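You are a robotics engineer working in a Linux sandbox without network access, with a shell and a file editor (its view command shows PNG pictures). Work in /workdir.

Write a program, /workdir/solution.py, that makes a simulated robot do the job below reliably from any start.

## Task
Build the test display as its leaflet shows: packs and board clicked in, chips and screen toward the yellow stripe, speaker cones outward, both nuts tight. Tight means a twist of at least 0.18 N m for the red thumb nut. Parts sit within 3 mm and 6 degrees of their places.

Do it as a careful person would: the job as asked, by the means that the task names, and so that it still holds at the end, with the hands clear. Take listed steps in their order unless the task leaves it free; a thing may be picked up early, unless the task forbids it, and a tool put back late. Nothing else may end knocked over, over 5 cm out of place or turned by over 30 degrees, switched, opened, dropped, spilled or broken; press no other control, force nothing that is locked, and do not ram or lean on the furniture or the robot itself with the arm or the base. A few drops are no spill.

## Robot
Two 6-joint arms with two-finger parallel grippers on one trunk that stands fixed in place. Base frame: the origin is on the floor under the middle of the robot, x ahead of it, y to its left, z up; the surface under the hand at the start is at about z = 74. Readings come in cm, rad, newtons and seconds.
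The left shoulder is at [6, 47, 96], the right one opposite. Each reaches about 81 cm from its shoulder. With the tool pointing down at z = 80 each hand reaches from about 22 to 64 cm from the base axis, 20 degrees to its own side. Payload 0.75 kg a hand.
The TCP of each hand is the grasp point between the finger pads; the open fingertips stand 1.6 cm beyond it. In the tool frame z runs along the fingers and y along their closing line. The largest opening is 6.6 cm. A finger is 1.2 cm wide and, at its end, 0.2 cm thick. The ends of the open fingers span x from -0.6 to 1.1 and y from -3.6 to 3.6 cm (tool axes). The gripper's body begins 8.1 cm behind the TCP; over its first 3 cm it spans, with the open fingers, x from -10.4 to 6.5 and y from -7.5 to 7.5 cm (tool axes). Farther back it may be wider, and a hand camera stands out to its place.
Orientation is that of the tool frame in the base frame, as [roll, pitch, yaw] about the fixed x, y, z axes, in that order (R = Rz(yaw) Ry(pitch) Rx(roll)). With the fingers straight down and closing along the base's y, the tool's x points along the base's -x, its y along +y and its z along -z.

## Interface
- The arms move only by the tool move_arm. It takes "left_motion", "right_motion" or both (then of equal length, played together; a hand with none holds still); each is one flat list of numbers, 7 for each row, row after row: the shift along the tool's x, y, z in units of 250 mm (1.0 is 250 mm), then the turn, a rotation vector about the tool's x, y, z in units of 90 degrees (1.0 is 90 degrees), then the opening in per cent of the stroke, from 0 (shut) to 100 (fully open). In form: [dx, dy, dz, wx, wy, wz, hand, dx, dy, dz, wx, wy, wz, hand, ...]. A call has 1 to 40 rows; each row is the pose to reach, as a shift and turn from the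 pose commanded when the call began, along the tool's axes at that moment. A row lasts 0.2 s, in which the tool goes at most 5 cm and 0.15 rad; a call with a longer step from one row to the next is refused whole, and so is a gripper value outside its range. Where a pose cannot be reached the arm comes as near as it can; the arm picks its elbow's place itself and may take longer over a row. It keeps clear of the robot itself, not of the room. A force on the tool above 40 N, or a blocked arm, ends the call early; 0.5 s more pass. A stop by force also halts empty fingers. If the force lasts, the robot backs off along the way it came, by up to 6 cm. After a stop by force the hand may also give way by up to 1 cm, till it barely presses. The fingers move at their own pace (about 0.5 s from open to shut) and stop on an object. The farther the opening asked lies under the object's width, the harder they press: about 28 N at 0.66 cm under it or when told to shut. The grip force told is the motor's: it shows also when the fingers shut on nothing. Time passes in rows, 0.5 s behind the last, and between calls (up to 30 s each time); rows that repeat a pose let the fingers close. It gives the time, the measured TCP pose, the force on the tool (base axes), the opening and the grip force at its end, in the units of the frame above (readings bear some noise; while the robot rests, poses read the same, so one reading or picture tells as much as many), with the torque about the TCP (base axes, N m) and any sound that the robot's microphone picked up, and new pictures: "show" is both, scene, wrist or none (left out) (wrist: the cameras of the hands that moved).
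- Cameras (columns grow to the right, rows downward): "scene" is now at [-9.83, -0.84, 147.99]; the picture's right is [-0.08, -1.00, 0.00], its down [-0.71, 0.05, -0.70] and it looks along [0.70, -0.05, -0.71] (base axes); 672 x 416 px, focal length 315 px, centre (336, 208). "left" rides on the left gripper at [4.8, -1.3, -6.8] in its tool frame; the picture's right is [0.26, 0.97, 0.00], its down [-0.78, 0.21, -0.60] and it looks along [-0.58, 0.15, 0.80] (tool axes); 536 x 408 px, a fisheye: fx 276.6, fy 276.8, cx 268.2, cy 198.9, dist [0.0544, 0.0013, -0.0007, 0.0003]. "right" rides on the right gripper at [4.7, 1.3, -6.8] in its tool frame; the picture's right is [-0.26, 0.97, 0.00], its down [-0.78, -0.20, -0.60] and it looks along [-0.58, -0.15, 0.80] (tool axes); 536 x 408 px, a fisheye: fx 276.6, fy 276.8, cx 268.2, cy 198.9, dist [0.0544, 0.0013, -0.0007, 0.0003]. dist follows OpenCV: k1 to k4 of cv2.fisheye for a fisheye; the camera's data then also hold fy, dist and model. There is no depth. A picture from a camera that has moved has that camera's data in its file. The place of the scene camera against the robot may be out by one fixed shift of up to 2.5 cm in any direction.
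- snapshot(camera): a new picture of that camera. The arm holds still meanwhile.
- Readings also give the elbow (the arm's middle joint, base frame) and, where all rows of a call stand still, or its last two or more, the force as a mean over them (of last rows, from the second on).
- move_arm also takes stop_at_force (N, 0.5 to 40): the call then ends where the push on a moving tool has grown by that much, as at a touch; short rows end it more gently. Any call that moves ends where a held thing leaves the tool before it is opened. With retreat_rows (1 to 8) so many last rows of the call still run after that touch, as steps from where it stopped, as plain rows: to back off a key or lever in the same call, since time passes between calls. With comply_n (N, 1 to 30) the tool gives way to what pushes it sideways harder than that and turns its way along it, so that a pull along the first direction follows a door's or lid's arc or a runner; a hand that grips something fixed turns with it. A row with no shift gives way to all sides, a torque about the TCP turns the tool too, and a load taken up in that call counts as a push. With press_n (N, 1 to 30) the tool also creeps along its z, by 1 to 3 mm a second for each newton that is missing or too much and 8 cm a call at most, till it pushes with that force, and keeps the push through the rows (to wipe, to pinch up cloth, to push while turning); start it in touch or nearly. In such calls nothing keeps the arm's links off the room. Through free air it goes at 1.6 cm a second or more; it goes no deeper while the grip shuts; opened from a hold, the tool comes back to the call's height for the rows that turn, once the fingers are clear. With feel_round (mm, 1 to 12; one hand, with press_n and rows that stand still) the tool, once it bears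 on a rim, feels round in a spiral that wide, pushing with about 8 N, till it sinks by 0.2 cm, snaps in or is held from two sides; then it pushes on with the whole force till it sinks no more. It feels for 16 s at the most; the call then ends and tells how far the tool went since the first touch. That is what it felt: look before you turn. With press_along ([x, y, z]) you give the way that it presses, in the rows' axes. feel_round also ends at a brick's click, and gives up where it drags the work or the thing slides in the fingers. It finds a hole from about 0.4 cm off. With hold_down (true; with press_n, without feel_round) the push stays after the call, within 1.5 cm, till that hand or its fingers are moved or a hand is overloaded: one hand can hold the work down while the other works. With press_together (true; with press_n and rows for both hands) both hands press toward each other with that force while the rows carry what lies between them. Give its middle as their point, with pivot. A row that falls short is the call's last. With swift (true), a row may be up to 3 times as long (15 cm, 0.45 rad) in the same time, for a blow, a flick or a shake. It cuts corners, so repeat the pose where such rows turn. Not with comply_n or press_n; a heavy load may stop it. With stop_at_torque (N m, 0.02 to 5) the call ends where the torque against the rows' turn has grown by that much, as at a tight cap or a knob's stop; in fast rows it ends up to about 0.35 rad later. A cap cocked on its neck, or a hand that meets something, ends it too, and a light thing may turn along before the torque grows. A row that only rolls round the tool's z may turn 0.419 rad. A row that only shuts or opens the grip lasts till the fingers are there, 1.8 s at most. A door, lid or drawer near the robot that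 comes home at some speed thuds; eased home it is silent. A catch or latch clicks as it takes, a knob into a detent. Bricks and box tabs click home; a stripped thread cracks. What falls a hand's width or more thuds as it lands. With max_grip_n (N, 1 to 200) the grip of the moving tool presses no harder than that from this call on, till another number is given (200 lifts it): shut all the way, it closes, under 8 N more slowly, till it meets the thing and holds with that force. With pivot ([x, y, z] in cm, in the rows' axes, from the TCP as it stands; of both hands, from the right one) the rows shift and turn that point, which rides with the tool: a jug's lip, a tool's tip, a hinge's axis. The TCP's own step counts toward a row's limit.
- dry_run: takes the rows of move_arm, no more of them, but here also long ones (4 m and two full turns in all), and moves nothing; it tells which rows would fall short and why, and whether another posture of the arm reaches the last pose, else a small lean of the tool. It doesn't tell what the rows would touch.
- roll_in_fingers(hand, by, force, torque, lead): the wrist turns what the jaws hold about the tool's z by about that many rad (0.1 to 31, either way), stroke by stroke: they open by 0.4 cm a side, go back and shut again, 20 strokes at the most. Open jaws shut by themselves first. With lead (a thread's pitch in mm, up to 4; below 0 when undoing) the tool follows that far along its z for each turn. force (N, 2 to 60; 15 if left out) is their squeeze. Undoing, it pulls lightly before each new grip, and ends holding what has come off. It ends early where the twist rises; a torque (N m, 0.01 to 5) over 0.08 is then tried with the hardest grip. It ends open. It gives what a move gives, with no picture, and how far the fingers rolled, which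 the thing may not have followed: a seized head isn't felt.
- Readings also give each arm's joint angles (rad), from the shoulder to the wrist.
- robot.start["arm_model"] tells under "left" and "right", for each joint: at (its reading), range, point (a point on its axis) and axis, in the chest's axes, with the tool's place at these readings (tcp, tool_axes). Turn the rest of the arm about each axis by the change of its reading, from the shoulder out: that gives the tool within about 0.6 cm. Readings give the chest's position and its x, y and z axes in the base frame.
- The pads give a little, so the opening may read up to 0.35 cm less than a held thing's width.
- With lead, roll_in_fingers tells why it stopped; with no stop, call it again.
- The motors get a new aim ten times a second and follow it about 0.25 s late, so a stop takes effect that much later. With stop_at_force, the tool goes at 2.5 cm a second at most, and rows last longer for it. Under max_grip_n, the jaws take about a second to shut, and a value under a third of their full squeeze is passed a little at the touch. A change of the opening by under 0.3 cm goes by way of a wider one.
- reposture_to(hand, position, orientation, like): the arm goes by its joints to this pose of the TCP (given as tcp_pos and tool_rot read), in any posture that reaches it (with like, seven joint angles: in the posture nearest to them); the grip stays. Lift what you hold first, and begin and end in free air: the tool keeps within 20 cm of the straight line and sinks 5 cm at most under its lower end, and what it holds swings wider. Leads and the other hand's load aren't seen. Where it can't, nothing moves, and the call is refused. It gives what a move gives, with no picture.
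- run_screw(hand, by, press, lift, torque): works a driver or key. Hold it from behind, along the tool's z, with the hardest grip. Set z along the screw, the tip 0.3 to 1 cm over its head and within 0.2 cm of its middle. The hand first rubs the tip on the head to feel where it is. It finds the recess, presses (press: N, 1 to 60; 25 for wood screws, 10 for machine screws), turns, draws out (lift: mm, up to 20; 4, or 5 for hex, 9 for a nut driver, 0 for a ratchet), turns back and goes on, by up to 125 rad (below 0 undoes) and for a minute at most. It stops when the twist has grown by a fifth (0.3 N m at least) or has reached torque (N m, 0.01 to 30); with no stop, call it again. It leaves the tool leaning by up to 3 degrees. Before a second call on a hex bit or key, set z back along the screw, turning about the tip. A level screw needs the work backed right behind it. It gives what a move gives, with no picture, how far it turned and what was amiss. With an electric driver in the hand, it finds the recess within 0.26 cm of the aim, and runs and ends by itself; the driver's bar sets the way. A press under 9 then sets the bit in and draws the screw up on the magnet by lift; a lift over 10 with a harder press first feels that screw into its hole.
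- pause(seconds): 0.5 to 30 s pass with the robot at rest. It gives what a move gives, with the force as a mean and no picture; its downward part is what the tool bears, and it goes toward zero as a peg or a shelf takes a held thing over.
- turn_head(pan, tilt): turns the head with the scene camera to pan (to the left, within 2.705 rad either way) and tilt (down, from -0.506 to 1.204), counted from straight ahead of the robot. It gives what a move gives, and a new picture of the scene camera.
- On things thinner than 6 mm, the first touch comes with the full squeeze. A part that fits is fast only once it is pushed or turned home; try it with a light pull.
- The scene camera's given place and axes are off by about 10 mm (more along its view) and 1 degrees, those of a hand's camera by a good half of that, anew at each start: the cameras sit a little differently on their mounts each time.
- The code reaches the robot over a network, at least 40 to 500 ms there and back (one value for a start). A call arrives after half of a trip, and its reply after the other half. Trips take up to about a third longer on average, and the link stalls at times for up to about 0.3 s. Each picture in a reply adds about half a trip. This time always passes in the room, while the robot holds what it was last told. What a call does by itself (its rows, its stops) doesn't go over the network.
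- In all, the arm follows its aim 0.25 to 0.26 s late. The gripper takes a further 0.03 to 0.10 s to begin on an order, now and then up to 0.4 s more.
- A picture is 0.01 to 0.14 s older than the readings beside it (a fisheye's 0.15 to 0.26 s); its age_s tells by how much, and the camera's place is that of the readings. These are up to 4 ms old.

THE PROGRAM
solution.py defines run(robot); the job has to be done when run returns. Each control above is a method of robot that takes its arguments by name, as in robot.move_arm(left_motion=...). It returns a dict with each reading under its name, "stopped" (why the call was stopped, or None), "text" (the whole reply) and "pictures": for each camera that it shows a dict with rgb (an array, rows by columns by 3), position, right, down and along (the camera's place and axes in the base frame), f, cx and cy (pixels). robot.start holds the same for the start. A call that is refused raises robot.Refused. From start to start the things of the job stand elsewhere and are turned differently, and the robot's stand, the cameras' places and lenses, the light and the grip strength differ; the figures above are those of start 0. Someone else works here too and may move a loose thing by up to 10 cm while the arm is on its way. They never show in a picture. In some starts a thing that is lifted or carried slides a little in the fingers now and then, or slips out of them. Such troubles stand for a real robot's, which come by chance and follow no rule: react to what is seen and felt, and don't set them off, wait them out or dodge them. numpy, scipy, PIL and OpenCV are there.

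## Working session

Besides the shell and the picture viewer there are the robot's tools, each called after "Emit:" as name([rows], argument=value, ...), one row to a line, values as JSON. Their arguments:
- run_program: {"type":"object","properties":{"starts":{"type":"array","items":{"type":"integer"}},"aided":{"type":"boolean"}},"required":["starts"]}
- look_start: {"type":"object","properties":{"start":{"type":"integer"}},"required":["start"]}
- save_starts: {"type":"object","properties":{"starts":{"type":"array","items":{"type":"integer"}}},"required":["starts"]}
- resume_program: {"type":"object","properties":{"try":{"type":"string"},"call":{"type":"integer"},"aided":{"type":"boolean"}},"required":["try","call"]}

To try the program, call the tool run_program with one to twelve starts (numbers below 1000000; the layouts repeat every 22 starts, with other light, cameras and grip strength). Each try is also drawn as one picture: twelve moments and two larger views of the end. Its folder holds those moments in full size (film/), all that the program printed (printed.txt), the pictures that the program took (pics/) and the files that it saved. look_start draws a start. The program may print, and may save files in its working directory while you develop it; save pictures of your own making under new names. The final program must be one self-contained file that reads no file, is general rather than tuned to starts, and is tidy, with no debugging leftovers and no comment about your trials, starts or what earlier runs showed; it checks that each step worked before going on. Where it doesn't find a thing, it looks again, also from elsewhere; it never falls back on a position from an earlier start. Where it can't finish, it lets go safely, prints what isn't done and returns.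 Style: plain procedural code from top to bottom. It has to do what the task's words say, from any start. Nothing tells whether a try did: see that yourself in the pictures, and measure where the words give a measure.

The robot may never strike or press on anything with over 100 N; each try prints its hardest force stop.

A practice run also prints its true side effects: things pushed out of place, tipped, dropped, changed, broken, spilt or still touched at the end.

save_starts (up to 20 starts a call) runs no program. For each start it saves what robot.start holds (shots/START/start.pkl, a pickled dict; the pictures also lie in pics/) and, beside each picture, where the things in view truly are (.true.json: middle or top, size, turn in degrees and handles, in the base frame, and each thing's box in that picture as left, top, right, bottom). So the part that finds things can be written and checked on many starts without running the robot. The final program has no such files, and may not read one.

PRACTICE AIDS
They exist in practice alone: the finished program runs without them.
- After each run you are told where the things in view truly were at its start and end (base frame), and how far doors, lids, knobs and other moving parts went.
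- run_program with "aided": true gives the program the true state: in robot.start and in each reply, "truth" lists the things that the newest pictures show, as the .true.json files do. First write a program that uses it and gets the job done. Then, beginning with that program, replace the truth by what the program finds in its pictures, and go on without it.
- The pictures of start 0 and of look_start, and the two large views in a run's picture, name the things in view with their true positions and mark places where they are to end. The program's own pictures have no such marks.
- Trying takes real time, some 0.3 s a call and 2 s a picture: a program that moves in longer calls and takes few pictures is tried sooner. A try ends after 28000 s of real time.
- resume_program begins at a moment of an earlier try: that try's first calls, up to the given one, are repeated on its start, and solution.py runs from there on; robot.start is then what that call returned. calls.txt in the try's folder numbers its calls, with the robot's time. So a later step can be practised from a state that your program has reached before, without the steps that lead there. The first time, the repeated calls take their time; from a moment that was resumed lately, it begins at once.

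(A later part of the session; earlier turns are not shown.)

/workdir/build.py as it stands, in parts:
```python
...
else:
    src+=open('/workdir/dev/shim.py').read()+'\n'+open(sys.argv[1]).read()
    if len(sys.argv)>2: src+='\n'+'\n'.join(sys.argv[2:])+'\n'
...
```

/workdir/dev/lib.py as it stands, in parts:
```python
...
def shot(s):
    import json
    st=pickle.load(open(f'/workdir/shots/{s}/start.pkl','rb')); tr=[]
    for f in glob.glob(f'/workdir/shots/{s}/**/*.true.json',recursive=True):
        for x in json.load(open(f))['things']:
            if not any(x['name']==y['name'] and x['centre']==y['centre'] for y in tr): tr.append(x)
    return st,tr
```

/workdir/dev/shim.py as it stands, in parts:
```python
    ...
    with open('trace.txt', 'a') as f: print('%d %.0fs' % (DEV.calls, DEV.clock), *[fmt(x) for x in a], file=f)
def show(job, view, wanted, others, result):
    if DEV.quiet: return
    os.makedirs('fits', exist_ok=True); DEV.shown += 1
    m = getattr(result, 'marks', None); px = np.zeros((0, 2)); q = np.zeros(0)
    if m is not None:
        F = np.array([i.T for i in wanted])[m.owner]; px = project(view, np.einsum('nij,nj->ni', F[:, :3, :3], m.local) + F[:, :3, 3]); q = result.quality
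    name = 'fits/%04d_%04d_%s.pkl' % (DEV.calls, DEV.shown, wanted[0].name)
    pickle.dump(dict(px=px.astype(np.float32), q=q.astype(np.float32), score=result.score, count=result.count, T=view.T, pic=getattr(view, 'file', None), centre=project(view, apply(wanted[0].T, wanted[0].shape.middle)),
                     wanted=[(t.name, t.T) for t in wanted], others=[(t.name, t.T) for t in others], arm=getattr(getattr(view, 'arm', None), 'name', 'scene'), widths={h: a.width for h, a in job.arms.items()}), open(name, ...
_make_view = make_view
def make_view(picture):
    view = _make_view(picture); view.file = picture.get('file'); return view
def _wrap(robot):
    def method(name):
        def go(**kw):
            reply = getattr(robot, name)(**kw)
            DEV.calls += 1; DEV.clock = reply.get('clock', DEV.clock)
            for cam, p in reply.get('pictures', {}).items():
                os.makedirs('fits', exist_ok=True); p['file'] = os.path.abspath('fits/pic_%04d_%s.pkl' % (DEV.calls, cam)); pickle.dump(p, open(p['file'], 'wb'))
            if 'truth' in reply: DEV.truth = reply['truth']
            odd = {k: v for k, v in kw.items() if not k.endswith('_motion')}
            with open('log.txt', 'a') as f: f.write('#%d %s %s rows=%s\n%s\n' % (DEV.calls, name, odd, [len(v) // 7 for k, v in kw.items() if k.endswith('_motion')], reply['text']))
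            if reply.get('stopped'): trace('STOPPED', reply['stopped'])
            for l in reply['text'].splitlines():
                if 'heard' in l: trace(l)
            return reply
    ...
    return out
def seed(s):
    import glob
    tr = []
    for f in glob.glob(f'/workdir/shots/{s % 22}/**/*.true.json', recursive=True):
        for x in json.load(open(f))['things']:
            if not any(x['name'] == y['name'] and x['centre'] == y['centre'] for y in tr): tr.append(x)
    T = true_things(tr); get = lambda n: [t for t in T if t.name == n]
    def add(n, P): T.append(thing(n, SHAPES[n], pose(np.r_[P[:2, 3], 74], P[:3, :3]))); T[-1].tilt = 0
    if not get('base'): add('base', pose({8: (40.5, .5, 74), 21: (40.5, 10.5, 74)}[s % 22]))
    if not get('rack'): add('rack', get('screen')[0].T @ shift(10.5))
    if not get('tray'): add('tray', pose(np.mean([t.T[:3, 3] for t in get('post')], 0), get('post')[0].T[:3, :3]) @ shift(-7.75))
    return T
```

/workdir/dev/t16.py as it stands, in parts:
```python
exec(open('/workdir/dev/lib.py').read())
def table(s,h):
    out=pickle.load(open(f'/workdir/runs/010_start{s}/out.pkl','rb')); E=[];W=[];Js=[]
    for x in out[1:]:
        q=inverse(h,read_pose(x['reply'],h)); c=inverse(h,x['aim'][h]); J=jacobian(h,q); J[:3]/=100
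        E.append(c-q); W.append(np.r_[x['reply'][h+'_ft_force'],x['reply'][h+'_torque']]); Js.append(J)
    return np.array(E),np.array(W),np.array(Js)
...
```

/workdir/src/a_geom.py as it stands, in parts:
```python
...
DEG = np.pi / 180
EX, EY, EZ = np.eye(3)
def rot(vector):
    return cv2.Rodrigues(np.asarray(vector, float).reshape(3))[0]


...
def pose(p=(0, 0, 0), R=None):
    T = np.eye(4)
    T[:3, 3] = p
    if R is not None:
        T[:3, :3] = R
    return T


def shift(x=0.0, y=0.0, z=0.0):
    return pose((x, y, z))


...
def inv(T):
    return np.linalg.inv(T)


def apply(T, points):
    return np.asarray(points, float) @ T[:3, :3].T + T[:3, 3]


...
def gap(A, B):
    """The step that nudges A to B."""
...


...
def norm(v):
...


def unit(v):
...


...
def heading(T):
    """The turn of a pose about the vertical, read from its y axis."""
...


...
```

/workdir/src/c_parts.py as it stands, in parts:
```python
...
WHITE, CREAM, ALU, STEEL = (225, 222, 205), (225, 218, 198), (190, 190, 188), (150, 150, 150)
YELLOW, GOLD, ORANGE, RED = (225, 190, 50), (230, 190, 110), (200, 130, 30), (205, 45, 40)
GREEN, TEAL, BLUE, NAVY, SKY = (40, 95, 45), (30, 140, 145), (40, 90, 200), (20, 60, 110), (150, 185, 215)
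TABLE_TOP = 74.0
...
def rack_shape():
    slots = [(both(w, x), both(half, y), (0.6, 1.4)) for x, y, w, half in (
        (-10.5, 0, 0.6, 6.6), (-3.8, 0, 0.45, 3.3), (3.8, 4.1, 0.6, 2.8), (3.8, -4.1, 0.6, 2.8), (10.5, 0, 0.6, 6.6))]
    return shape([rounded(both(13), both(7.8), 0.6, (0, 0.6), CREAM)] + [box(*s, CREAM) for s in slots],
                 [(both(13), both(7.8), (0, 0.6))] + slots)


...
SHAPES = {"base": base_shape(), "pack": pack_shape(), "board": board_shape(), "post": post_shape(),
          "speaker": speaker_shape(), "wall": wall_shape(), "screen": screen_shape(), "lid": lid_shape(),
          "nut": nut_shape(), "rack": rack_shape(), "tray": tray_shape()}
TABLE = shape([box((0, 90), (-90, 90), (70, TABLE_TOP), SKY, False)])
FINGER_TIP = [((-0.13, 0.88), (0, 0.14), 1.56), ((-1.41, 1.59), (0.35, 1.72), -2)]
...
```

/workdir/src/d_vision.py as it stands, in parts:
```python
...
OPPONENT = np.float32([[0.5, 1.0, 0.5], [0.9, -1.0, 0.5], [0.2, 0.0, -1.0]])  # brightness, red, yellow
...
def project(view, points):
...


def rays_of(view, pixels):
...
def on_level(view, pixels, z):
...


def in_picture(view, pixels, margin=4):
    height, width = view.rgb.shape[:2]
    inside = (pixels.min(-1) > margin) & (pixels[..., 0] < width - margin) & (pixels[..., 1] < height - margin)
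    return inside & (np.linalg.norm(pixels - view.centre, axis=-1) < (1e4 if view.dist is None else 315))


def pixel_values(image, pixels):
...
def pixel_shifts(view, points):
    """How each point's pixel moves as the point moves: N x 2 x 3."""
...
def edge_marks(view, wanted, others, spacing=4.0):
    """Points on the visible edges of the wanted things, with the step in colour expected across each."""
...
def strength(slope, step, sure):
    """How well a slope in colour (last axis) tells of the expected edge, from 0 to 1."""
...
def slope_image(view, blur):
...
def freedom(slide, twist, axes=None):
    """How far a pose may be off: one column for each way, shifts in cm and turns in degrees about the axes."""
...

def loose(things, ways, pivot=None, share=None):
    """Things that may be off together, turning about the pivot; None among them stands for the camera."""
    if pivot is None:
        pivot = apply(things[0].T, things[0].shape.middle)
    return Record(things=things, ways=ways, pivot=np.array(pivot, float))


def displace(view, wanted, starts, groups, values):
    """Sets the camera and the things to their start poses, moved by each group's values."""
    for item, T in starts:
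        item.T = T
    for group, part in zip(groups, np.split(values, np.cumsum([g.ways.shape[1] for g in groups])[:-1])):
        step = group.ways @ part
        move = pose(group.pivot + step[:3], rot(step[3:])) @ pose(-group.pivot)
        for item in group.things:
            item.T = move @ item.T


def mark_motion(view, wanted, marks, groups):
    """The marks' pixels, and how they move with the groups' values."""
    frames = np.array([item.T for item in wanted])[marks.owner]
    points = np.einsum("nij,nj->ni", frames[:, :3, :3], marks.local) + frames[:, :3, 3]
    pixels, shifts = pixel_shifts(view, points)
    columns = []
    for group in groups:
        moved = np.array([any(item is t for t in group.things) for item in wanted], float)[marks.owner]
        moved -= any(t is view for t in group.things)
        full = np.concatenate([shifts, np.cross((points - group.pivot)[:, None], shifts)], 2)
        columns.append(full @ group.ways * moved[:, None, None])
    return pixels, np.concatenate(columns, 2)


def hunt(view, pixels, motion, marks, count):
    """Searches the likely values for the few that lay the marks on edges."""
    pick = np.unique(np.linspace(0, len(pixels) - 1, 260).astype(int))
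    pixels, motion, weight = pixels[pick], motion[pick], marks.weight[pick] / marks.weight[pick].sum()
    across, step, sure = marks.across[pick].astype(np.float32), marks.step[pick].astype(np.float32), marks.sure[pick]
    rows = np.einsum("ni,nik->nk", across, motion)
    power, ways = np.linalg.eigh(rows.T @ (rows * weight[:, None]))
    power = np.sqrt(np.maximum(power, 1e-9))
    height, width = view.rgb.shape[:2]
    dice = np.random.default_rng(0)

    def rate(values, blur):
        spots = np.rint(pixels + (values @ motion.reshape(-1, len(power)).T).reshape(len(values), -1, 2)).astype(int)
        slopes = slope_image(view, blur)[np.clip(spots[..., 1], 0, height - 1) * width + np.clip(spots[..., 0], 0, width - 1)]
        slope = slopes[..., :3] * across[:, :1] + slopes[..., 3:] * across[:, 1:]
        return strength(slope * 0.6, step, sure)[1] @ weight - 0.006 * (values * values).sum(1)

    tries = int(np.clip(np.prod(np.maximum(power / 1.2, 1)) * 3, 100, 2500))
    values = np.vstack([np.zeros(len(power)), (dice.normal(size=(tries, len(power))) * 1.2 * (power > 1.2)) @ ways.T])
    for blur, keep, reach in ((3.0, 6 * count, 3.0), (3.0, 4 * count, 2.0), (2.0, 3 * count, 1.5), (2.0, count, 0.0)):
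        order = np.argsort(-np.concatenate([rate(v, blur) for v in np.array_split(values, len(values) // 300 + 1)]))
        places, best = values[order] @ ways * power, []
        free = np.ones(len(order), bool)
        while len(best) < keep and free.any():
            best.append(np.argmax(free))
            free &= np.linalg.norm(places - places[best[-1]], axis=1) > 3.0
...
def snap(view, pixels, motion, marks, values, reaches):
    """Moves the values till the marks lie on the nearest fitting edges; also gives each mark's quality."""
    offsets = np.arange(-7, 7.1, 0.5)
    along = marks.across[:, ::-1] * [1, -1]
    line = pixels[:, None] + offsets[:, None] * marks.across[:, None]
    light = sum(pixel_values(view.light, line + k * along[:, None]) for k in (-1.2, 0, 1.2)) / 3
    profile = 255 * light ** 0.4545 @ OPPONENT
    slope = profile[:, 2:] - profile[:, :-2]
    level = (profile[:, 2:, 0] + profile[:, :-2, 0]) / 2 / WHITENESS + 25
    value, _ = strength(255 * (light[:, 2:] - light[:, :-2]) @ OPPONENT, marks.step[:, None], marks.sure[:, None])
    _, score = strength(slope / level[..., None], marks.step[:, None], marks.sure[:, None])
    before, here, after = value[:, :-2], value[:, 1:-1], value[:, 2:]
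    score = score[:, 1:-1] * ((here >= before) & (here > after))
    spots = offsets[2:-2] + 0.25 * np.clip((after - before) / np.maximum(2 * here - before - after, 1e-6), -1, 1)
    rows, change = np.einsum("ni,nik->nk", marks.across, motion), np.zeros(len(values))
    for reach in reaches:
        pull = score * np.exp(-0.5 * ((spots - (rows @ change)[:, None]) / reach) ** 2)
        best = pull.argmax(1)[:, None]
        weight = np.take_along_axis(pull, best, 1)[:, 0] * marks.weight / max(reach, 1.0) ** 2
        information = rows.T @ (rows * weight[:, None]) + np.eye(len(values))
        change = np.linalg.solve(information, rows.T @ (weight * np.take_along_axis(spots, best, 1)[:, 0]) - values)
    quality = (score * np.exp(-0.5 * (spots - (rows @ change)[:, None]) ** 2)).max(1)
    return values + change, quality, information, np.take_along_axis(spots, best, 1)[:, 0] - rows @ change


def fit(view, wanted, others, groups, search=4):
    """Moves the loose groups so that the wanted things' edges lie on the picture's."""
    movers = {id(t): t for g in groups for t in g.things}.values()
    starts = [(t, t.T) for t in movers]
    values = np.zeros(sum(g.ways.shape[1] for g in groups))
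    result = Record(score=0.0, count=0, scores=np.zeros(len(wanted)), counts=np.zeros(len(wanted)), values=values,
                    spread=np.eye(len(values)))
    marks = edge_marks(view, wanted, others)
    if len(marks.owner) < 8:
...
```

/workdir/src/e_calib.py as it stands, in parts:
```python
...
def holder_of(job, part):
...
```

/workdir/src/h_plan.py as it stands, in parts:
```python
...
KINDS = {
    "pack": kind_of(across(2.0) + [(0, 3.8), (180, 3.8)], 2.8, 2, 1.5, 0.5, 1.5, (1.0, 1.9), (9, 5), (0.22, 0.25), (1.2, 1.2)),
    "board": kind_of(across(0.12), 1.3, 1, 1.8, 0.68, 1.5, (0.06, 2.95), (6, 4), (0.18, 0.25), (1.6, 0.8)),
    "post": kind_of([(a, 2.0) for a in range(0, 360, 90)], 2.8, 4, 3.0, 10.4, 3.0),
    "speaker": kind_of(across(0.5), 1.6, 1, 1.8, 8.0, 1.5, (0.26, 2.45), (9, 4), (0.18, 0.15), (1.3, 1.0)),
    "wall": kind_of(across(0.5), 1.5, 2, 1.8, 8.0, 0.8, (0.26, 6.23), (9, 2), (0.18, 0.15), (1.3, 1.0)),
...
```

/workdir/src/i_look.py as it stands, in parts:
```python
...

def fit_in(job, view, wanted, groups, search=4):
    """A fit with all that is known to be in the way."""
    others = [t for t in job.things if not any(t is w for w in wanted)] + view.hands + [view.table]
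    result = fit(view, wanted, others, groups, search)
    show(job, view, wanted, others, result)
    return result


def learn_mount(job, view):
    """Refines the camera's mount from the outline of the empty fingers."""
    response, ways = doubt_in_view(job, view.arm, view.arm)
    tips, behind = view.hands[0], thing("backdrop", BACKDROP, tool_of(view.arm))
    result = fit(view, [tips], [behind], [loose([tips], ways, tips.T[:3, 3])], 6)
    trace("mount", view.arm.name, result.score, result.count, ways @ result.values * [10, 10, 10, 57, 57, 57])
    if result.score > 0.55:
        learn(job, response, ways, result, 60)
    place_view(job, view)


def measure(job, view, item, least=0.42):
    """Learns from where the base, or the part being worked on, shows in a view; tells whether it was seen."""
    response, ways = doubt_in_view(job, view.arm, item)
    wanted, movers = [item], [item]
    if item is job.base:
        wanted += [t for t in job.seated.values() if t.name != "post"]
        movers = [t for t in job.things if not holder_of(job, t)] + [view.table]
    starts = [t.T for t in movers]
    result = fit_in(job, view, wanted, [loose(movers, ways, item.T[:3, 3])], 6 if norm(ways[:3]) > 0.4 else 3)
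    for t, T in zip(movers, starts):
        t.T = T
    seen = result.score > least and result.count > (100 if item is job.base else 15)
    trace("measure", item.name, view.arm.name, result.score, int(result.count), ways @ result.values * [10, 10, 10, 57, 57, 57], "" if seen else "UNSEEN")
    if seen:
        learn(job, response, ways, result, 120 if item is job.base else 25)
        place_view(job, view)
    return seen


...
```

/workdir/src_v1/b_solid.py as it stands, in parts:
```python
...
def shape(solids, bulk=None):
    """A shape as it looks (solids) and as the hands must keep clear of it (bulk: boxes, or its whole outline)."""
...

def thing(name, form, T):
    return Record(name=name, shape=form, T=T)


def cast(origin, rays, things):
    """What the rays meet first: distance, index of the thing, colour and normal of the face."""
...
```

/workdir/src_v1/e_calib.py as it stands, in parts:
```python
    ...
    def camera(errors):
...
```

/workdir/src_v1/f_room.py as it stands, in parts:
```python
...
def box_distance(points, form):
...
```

```bash
cd /workdir && python3 - <<'EOF'
s=open('/workdir/src/c_parts.py').read()
s=s.replace("(-10.5, 0, 0.6, 6.6), (-3.8, 0, 0.45, 3.3), (3.8, 4.1, 0.6, 2.8), (3.8, -4.1, 0.6, 2.8)","(-10.5, 0, 0.6, 6.6), (-3.5, 0, 0.45, 3.3), (3.5, 4.1, 0.6, 2.8), (3.5, -4.1, 0.6, 2.8)")
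s=s.replace('''TABLE = shape(''','''# what the rack and the tray hold, and where
STOCK = {"rack": [("screen", -10.5, 0), ("board", -3.5, 0), ("speaker", 3.5, 4.1), ("speaker", 3.5, -4.1), ("wall", 10.5, 0)],
         "tray": [("post", x, y) for x in (5, 10.5) for y in (3.5, -3.5)]}
STOCK_LEVEL, LID_LEVEL = 0.6, 1.5
TABLE = shape(''')
open('/workdir/src/c_parts.py','w').write(s)
s=open('/workdir/src/b_solid.py').read()
s=s.replace('''def thing(name, form, T):
    return Record(name=name, shape=form, T=T)''','''def thing(name, form, T, home=None):
    """home: the rack, tray or base that the thing stands in."""
    return Record(name=name, shape=form, T=T, home=home)


def middle(item):
    return apply(item.T, item.shape.middle)


def carry_along(group, T):
    """Puts the group's first thing at T; the others keep their places on it."""
    move = T @ inv(group[0].T)
    for item in group:
        item.T = move @ item.T''')
open('/workdir/src/b_solid.py','w').write(s)
s=open('/workdir/src/d_vision.py').read()
s=s.replace('''def loose(things, ways, pivot=None, share=None):
    """Things that may be off together, turning about the pivot; None among them stands for the camera."""
    if pivot is None:
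        pivot = apply(things[0].T, things[0].shape.middle)
    return Record(things=things, ways=ways, pivot=np.array(pivot, float))


def displace(view, wanted, starts, groups, values):
    """Sets the camera and the things to their start poses, moved by each group's values."""
    for item, T in starts:
        item.T = T
    for group, part in zip(groups, np.split(values, np.cumsum([g.ways.shape[1] for g in groups])[:-1])):
        step = group.ways @ part
        move = pose(group.pivot + step[:3], rot(step[3:])) @ pose(-group.pivot)
        for item in group.things:
            item.T = move @ item.T


def mark_motion(view, wanted, marks, groups):
    """The marks' pixels, and how they move with the groups' values."""
    frames = np.array([item.T for item in wanted])[marks.owner]
    points = np.einsum("nij,nj->ni", frames[:, :3, :3], marks.local) + frames[:, :3, 3]
    pixels, shifts = pixel_shifts(view, points)
    columns = []
    for group in groups:
        moved = np.array([any(item is t for t in group.things) for item in wanted], float)[marks.owner]
        moved -= any(t is view for t in group.things)
        full = np.concatenate([shifts, np.cross((points - group.pivot)[:, None], shifts)], 2)
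        columns.append(full @ group.ways * moved[:, None, None])
    return pixels, np.concatenate(columns, 2)
''','''def mark_points(wanted, marks):
    frames = np.array([item.T for item in wanted])[marks.owner]
    return np.einsum("nij,nj->ni", frames[:, :3, :3], marks.local) + frames[:, :3, 3]


def some_marks(marks, count):
    return np.unique(np.linspace(0, len(marks.owner) - 1, count).astype(int))


def edge_score(view, pixels, marks, pick, blur):
    """How well the picked marks lie on edges, for each of many sets of their pixels."""
    height, width = view.rgb.shape[:2]
    spots = np.rint(pixels).astype(int)
    slopes = slope_image(view, blur)[np.clip(spots[..., 1], 0, height - 1) * width + np.clip(spots[..., 0], 0, width - 1)]
    across = marks.across[pick].astype(np.float32)
    slope = slopes[..., :3] * across[:, :1] + slopes[..., 3:] * across[:, 1:]
    return strength(slope * 0.6, marks.step[pick].astype(np.float32), marks.sure[pick])[1] @ marks.weight[pick] / marks.weight[pick].sum()


def sweep(view, wanted, others, shifts, blur):
    """How well the things would fit the picture at each of the shifts."""
    marks = edge_marks(view, wanted, others)
    if len(marks.owner) < 8:
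        return np.zeros(len(shifts))
    pick = some_marks(marks, 140)
    return edge_score(view, project(view, mark_points(wanted, marks)[pick] + shifts[:, None]), marks, pick, blur)
''')
s=s.replace('''    pick = np.unique(np.linspace(0, len(pixels) - 1, 260).astype(int))
    pixels, motion, weight = pixels[pick], motion[pick], marks.weight[pick] / marks.weight[pick].sum()
    across, step, sure = marks.across[pick].astype(np.float32), marks.step[pick].astype(np.float32), marks.sure[pick]
    rows = np.einsum("ni,nik->nk", across, motion)
''','''    pick = some_marks(marks, 260)
    pixels, motion, weight = pixels[pick], motion[pick], marks.weight[pick] / marks.weight[pick].sum()
    rows = np.einsum("ni,nik->nk", marks.across[pick], motion)
''')
s=s.replace('''    height, width = view.rgb.shape[:2]
    dice = np.random.default_rng(0)
''','''    dice = np.random.default_rng(0)
''')
a=s.index("        spots = np.rint(pixels + (values @"); b=s.index("    tries = int(")
s=s[:a]+'''        spots = pixels + (values @ motion.reshape(-1, len(power)).T).reshape(len(values), -1, 2)
        return edge_score(view, spots, marks, pick, blur) - 0.006 * (values * values).sum(1)

'''+s[b:]
s=s.replace("    return values + change, quality, information, np.take_along_axis(spots, best, 1)[:, 0] - rows @ change","    return values + change, quality, information")
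s=s[:s.index('def fit(view')]+'''def fit(view, wanted, others, ways, pivot, riders=(), search=4):
    """Moves the wanted things and their riders together, turning about the pivot, till their edges lie on the picture's."""
    starts = [(item, item.T) for item in [*wanted, *riders]]

    def displace(values):
        step = ways @ values
        for item, T in starts:
            item.T = pose(pivot + step[:3], rot(step[3:])) @ pose(-pivot) @ T

    def motion():
        points = mark_points(wanted, marks)
        pixels, shifts = pixel_shifts(view, points)
        return pixels, np.concatenate([shifts, np.cross((points - pivot)[:, None], shifts)], 2) @ ways

    values = np.zeros(ways.shape[1])
    nothing = Record(score=0.0, count=0.0, values=values, spread=np.eye(len(values)))
    marks, rated = edge_marks(view, wanted, others), []
    if len(marks.owner) < 8:
        return nothing
    for values in hunt(view, *motion(), marks, search):
        for reaches in ((3, 3, 2, 2), (2, 1.5, 1, 1)):
            displace(values)
            values, quality, _ = snap(view, *motion(), marks, values, reaches)
        rated.append((np.average(quality, weights=marks.weight) - 0.004 * values @ values, values))
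    values = max(rated, key=lambda r: r[0])[1]
    for reaches in ((2.5, 2, 1.5, 1), (1.2, 1, 0.8, 0.8)):
        displace(values)
        marks = edge_marks(view, wanted, others, 3.0)
        if len(marks.owner) < 8:
            return nothing
        values, quality, information = snap(view, *motion(), marks, values, reaches)
    displace(values)
    return Record(score=float(np.average(quality, weights=marks.weight)), count=float(marks.weight.sum()), values=values,
                  spread=np.linalg.inv(information), marks=marks, quality=quality)
'''
open('/workdir/src/d_vision.py','w').write(s)

s=open('/workdir/src/i_look.py').read()
s=s.replace('''def fit_in(job, view, wanted, groups, search=4):
    """A fit with all that is known to be in the way."""
    others = [t for t in job.things if not any(t is w for w in wanted)] + view.hands + [view.table]
    result = fit(view, wanted, others, groups, search)
    show(job, view, wanted, others, result)
    return result
''','''def in_the_way(job, view, wanted):
    return [t for t in job.things if not among(t, wanted)] + view.hands + [view.table]


def fit_in(job, view, wanted, ways, pivot, riders=(), search=4):
    result = fit(view, wanted, in_the_way(job, view, wanted), ways, pivot, riders, search)
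    show(job, view, wanted, result)
    return result
''')
s=s.replace("fit(view, [tips], [behind], [loose([tips], ways, tips.T[:3, 3])], 6)","fit(view, [tips], [behind], ways, tips.T[:3, 3], search=6)")
s=s.replace('''    wanted, movers = [item], [item]
    if item is job.base:
        wanted += [t for t in job.seated.values() if t.name != "post"]
        movers = [t for t in job.things if not holder_of(job, t)] + [view.table]
    starts = [t.T for t in movers]
    result = fit_in(job, view, wanted, [loose(movers, ways, item.T[:3, 3])], 6 if norm(ways[:3]) > 0.4 else 3)
    for t, T in zip(movers, starts):
        t.T = T
''','''    wanted, riders = [item], []
    if item is job.base:
        wanted += [t for t in job.seated.values() if t.name != "post"]
        riders = [t for t in job.things if not among(t, wanted) and not holder_of(job, t)] + [view.table]
    starts = [t.T for t in wanted + riders]
    result = fit_in(job, view, wanted, ways, item.T[:3, 3], riders, 6 if norm(ways[:3]) > 0.4 else 3)
    for t, T in zip(wanted + riders, starts):
        t.T = T
''')
open('/workdir/src/i_look.py','w').write(s)
s=open('/workdir/src/b_solid.py').read()
s=s.replace('''def middle(item):''','''def among(item, things):
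    return any(item is other for other in things)


def middle(item):''')
open('/workdir/src/b_solid.py','w').write(s)
s=open('/workdir/dev/shim.py').read()
s=s.replace("def show(job, view, wanted, others, result):","def show(job, view, wanted, result):").replace(" others=[(t.name, t.T) for t in others],","")
open('/workdir/dev/shim.py','w').write(s)
EOF
cat > src/j_find.py <<'EOF'


# ----------------------------------------------------------------------------------------------
# Finding things
# ----------------------------------------------------------------------------------------------
MAIN_COLOUR = {"pack": BLUE, "nut": RED, "speaker": RED, "wall": TEAL, "board": GREEN, "lid": YELLOW, "screen": NAVY,
               "post": ALU}


def group_of(job, carrier):
    return [carrier] + [t for t in job.things if t.home is carrier]


def search_table(job, view, group, known):
    """Puts a flat thing, with what stands in it, where it fits the scene picture best; gives the fit's score."""
    level, rated, best = group[0].T[2, 3], [], (0.0, group[0].T)
    for y in (-30, 0, 30):
        grid = np.array(list(itertools.product(np.arange(-22, 22.1), np.arange(-15, 15), [0])))
        centre = np.array([43, y, level])
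        grid = grid[[all(box_distance(apply(inv(t.T), [centre + p]) * [1, 1, 0], t.shape) > 3 for t in known) for p in grid]]
        for yaw in np.arange(0, 360, 9) * DEG if len(grid) else ():
            carry_along(group, pose(centre, rot(EZ * yaw)))
            scores = sweep(view, group, [view.table], grid, 2.0)
            rated.append((scores.max(), pose(centre + grid[scores.argmax()], rot(EZ * yaw))))
    for _, T in sorted(rated, key=lambda r: -r[0])[:8]:
        carry_along(group, T)
        score = fit(view, group, known + [view.table], freedom([0.7, 0.7, 0], [0, 0, 4]), T[:3, 3]).score
        best = max(best, (score, group[0].T), key=lambda r: r[0])
    carry_along(group, best[1])
    trace("scene", group[0].name, best[0], best[1][:2, 3], heading(best[1]) / DEG)
    return best[0]


def colour_mask(view, colour):
    """The pixels of about this hue and not much paler."""
    seen, wanted = cv2.GaussianBlur(view.rgb, (0, 0), 1.0) @ OPPONENT, np.array(colour) @ OPPONENT
    tint, wanted = seen[..., 1:] / (seen[..., :1] + 25), wanted[1:] / (wanted[0] + 25)
    if norm(wanted) < 0.1:
        return (np.linalg.norm(tint, axis=2) < 0.1) & (seen[..., 0] > 100)
    return (unit(tint) @ unit(wanted) > 0.93) & (tint @ unit(wanted) > 0.36 * norm(wanted))


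def resting_poses(kind):
    """The turns in which a part may have come to rest, each at the height of its middle over the table."""
    form = SHAPES[kind]
    tips = {"pack": range(0, 91, 15), "nut": (0, 22, 45, 68, 90), "post": (0, 90)}.get(kind, (0, 90, -90))
    turns = [(EY * tip, 360 if tip else 360 // KINDS[kind].turns) for tip in tips] + [(EX * 90, 360)] * (kind == "pack")
    poses = []
    for tip, span in turns:
        for yaw in range(0, span, 30 if kind == "nut" else 15):
            R = rot(EZ * yaw * DEG) @ rot(tip * DEG)
            poses.append(pose(EZ * (TABLE_TOP + 0.4 - ((form.outline - form.middle) @ R[2]).min()), R))
    return poses


def overlap(job, view, part, mask):
    """How well the part's main colour would fill the mask's patch where it is: from 0 to 1."""
    outline = project(view, apply(part.T, part.shape.outline))
    low, high = np.maximum(outline.min(0) - 8, 0), np.minimum(outline.max(0) + 8, np.array(mask.shape[::-1]) - 1)
    pixels = np.stack(np.meshgrid(*(np.linspace(a, b, 36) for a, b in zip(low, high))), -1).reshape(-1, 2)
    _, owner, colour, _ = cast(view.T[:3, 3], rays_of(view, pixels), [part] + in_the_way(job, view, [part]))
    same = (colour == MAIN_COLOUR[part.name]).all(1)
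    shown, seen = same & (owner == 0), (pixel_values(np.float32(mask), pixels)[:, 0] > 0.5) & (~same | (owner == 0))
    return (shown & seen).sum() / max((shown | seen).sum(), 1)


def search_loose(job, view, kind, around, reach):
    """The likeliest poses of a loose part within reach of a place, the best first."""
    mask, part = colour_mask(view, MAIN_COLOUR[kind]), thing(kind, SHAPES[kind], None)
    others = in_the_way(job, view, [])
    pixels = np.argwhere(mask[::3, ::3])[:, ::-1] * 3
    spots = on_level(view, pixels, TABLE_TOP + 2)
    pixels = pixels[(np.linalg.norm(spots[:, :2] - around[:2], axis=1) < reach) & (spots[:, 0] < job.back + 3)]
    pixels = pixels[~(cast(view.T[:3, 3], rays_of(view, pixels), others)[2] == MAIN_COLOUR[kind]).all(1)]
    patch = cv2.connectedComponents(np.uint8(mask))[1][pixels[:, 1], pixels[:, 0]]
    sizes, found = np.bincount(patch, minlength=1), []
    for index in [i for i in np.argsort(-sizes)[:4] if sizes[i] > 15]:
        inside, rated = pixels[patch == index][::sizes[index] // 150 + 1], []
        for T in resting_poses(kind):
            places = on_level(view, inside, T[2, 3])
            part.T = pose(places.mean(0), T[:3, :3]) @ pose(-part.shape.middle)
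            scores = sweep(view, [part], others, places - places.mean(0), 3.0)
            part.T = pose(places[scores.argmax()] - places.mean(0)) @ part.T
            rated.append((scores.max(), part.T))
        for _, part.T in sorted(rated, key=lambda r: -r[0])[:8]:
            ways = freedom(0.4, 9)
            result = fit(view, [part], others, ways, middle(part))
            found.append(Record(T=part.T, ways=ways @ np.linalg.cholesky(result.spread * 0.9 + np.eye(6) * 0.1),
                                score=result.score * overlap(job, view, part, mask)))
    return sorted(found, key=lambda f: -f.score)


def confirm_loose(job, view, kind, found):
    """Rates the poses again in a view from another side; gives the best part and its score."""
    mask, rated = colour_mask(view, MAIN_COLOUR[kind]), []
    for one in found:
        part = thing(kind, SHAPES[kind], one.T)
        score = fit_in(job, view, [part], one.ways * 1.5, middle(part)).score
        rated.append((part, (score * overlap(job, view, part, mask) * one.score) ** 0.5))
    return max(rated, key=lambda r: r[1])
EOF
cat > dev/t17.py <<'EOF'
exec(open('/workdir/dev/lib.py').read())
sh=open('/workdir/dev/shim.py').read(); exec(sh[sh.index('NAMES ='):].replace('def seed','import json\ndef seed'))
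def trace(*a): pass
t0=time.time()
for s in map(int,sys.argv[1:]):
    st,tr=shot(s); view=make_view(st['pictures']['scene']); true=seed(s); job=Record(things=[]); known=[]; out=[]
    for name,z in(('base',0),('rack',0),('tray',0),('lid',LID_LEVEL)):
        c=thing(name,SHAPES[name],shift(z=74+z)); g=[c]+[thing(n,SHAPES[n],c.T@shift(x,y,STOCK_LEVEL),c) for n,x,y in STOCK.get(name,[])]
        sc=search_table(job,view,g,known); known+=g; t=[x for x in true if x.name==name][0]; e=gap(t.T,c.T)
        out.append('%s %.2f (%4.1f %4.1f %4.0f)'%(name,sc,e[0],e[1],e[5]/DEG))
    print(s,' '.join(out),'%.0f'%(time.time()-t0),flush=True)
EOF
(python3 dev/t17.py 0 1 2 3 4 5 6 7 8 9 10 > /tmp/a.txt 2>&1 &) ; python3 dev/t17.py 11 12 13 14 15 16 17 18 19 20 21 > /tmp/b.txt 2>&1; sleep 5; cat /tmp/a.txt /tmp/b.txt
```

```text
0 base 0.72 ( 2.1 -1.5    1) rack 0.59 ( 1.6 -1.1    0) tray 0.59 ( 1.9 -2.0   -0) lid 0.75 ( 2.6 -1.5   -0) 17
1 base 0.68 ( 1.0  3.4   -0) rack 0.44 ( 0.9  4.3    1) tray 0.55 ( 0.9  2.6   -0) lid 0.64 ( 2.0  3.8    0) 32
2 base 0.82 ( 1.5 -1.0   -1) rack 0.64 ( 1.6 -0.7   -0) tray 0.67 ( 1.1 -1.5   -0) lid 0.77 ( 1.9 -1.2   -1) 46
3 base 0.79 ( 1.2  0.8    0) rack 0.73 ( 0.9  0.9    0) tray 0.73 ( 1.3  0.7    1) lid 0.66 ( 1.1  0.8 -179) 60
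4 base 0.77 ( 3.3 -0.7   -2) rack 0.60 ( 4.2 -0.2   -2) tray 0.64 ( 2.0 -1.5   -1) lid 0.72 ( 4.1 -1.2   -1) 75
5 base 0.74 (-0.7 -1.0    0) rack 0.58 (-0.8  0.1   -0) tray 0.52 (-1.0 -1.8    1) lid 0.68 ( 0.1 -0.5  179) 89
6 base 0.81 ( 0.4  0.6   -1) rack 0.70 ( 0.9  0.8   -0) tray 0.75 (-0.2  0.4   -1) lid 0.79 ( 0.4  0.3   -1) 105
7 base 0.73 ( 2.8  1.3   -2) rack 0.53 ( 3.4  2.0   -1) tray 0.57 ( 1.8  0.8   -1) lid 0.64 ( 3.2  0.8  178) 120
8 base 0.72 ( 2.3 -0.1    0) rack 0.50 ( 2.1  0.6   -0) tray 0.60 ( 2.2 -0.8    0) lid 0.66 ( 2.9  0.1 -179) 136
9 base 0.75 ( 2.5 -2.4    0) rack 0.61 ( 2.4 -1.8   -1) tray 0.58 ( 2.2 -3.1    1) lid 0.56 ( 3.0 -2.2   -0) 152
10 base 0.81 (-1.9 -0.0   -1) rack 0.67 (-1.4  0.2   -1) tray 0.70 (-2.3 -0.1   -0) lid 0.64 (-2.2 -0.1   -3) 165
11 base 0.81 ( 0.2 -1.9   -0) rack 0.69 ( 0.2 -1.5   -0) tray 0.67 ( 0.2 -2.4    1) lid 0.70 ( 0.4 -1.9 -179) 17
12 base 0.80 ( 2.2  0.2    1) rack 0.69 ( 1.6  0.5    1) tray 0.61 ( 2.7 -0.2    1) lid 0.69 ( 2.4  0.4 -179) 32
13 base 0.79 ( 2.4 -0.6    0) rack 0.66 ( 2.5 -0.4   -0) tray 0.72 ( 2.4 -0.9    0) lid 0.75 ( 2.6 -0.6   -0) 47
14 base 0.67 ( 2.4  1.9    0) rack 0.50 ( 2.1  2.5    1) tray 0.46 ( 2.3  0.8    1) lid 0.55 ( 3.2  1.2    0) 62
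15 base 0.80 ( 0.4 -1.3    0) rack 0.69 ( 0.4 -1.2    0) tray 0.74 ( 0.4 -1.3   -1) lid 0.66 ( 0.4 -1.4    0) 77
16 base 0.80 ( 1.7  0.9    1) rack 0.70 ( 1.3  1.5    1) tray 0.69 ( 1.6  0.5    1) lid 0.66 ( 2.0  1.0    1) 91
17 base 0.73 ( 0.9  0.8    1) rack 0.69 ( 0.3  1.2    1) tray 0.63 ( 1.4  0.6    2) lid 0.56 ( 1.0  1.0    2) 106
18 base 0.81 ( 1.2 -0.3   -0) rack 0.71 ( 1.2 -0.1    0) tray 0.77 ( 1.2 -0.4   -0) lid 0.68 ( 1.2 -0.2   -0) 120
19 base 0.77 ( 0.4 -0.3   -0) rack 0.63 ( 0.4  0.2    0) tray 0.71 ( 0.2 -0.7    0) lid 0.77 ( 0.7 -0.3   -1) 134
20 base 0.80 ( 1.9 -0.0    0) rack 0.73 ( 1.7  0.2   -0) tray 0.70 ( 1.7 -0.4   -1) lid 0.70 ( 2.2 -0.3    0) 149
21 base 0.76 ( 2.2  1.2    1) rack 0.54 ( 2.0  1.7    0) tray 0.63 ( 2.0  0.6    0) lid 0.68 ( 2.7  1.3    0) 163
```

```bash
cd /workdir && ls && wc -l src/*.py
```

```text
build.py
dev
fv.py
mont.py
pics
runs
shots
solution.py
src
src_v1
start0
v
  137 src/a_geom.py
  121 src/b_solid.py
  121 src/c_parts.py
  250 src/d_vision.py
  122 src/e_calib.py
   53 src/f_room.py
  142 src/g_motion.py
   89 src/h_plan.py
   98 src/i_look.py
  100 src/j_find.py
  153 src/k_skills.py
 1386 total
```

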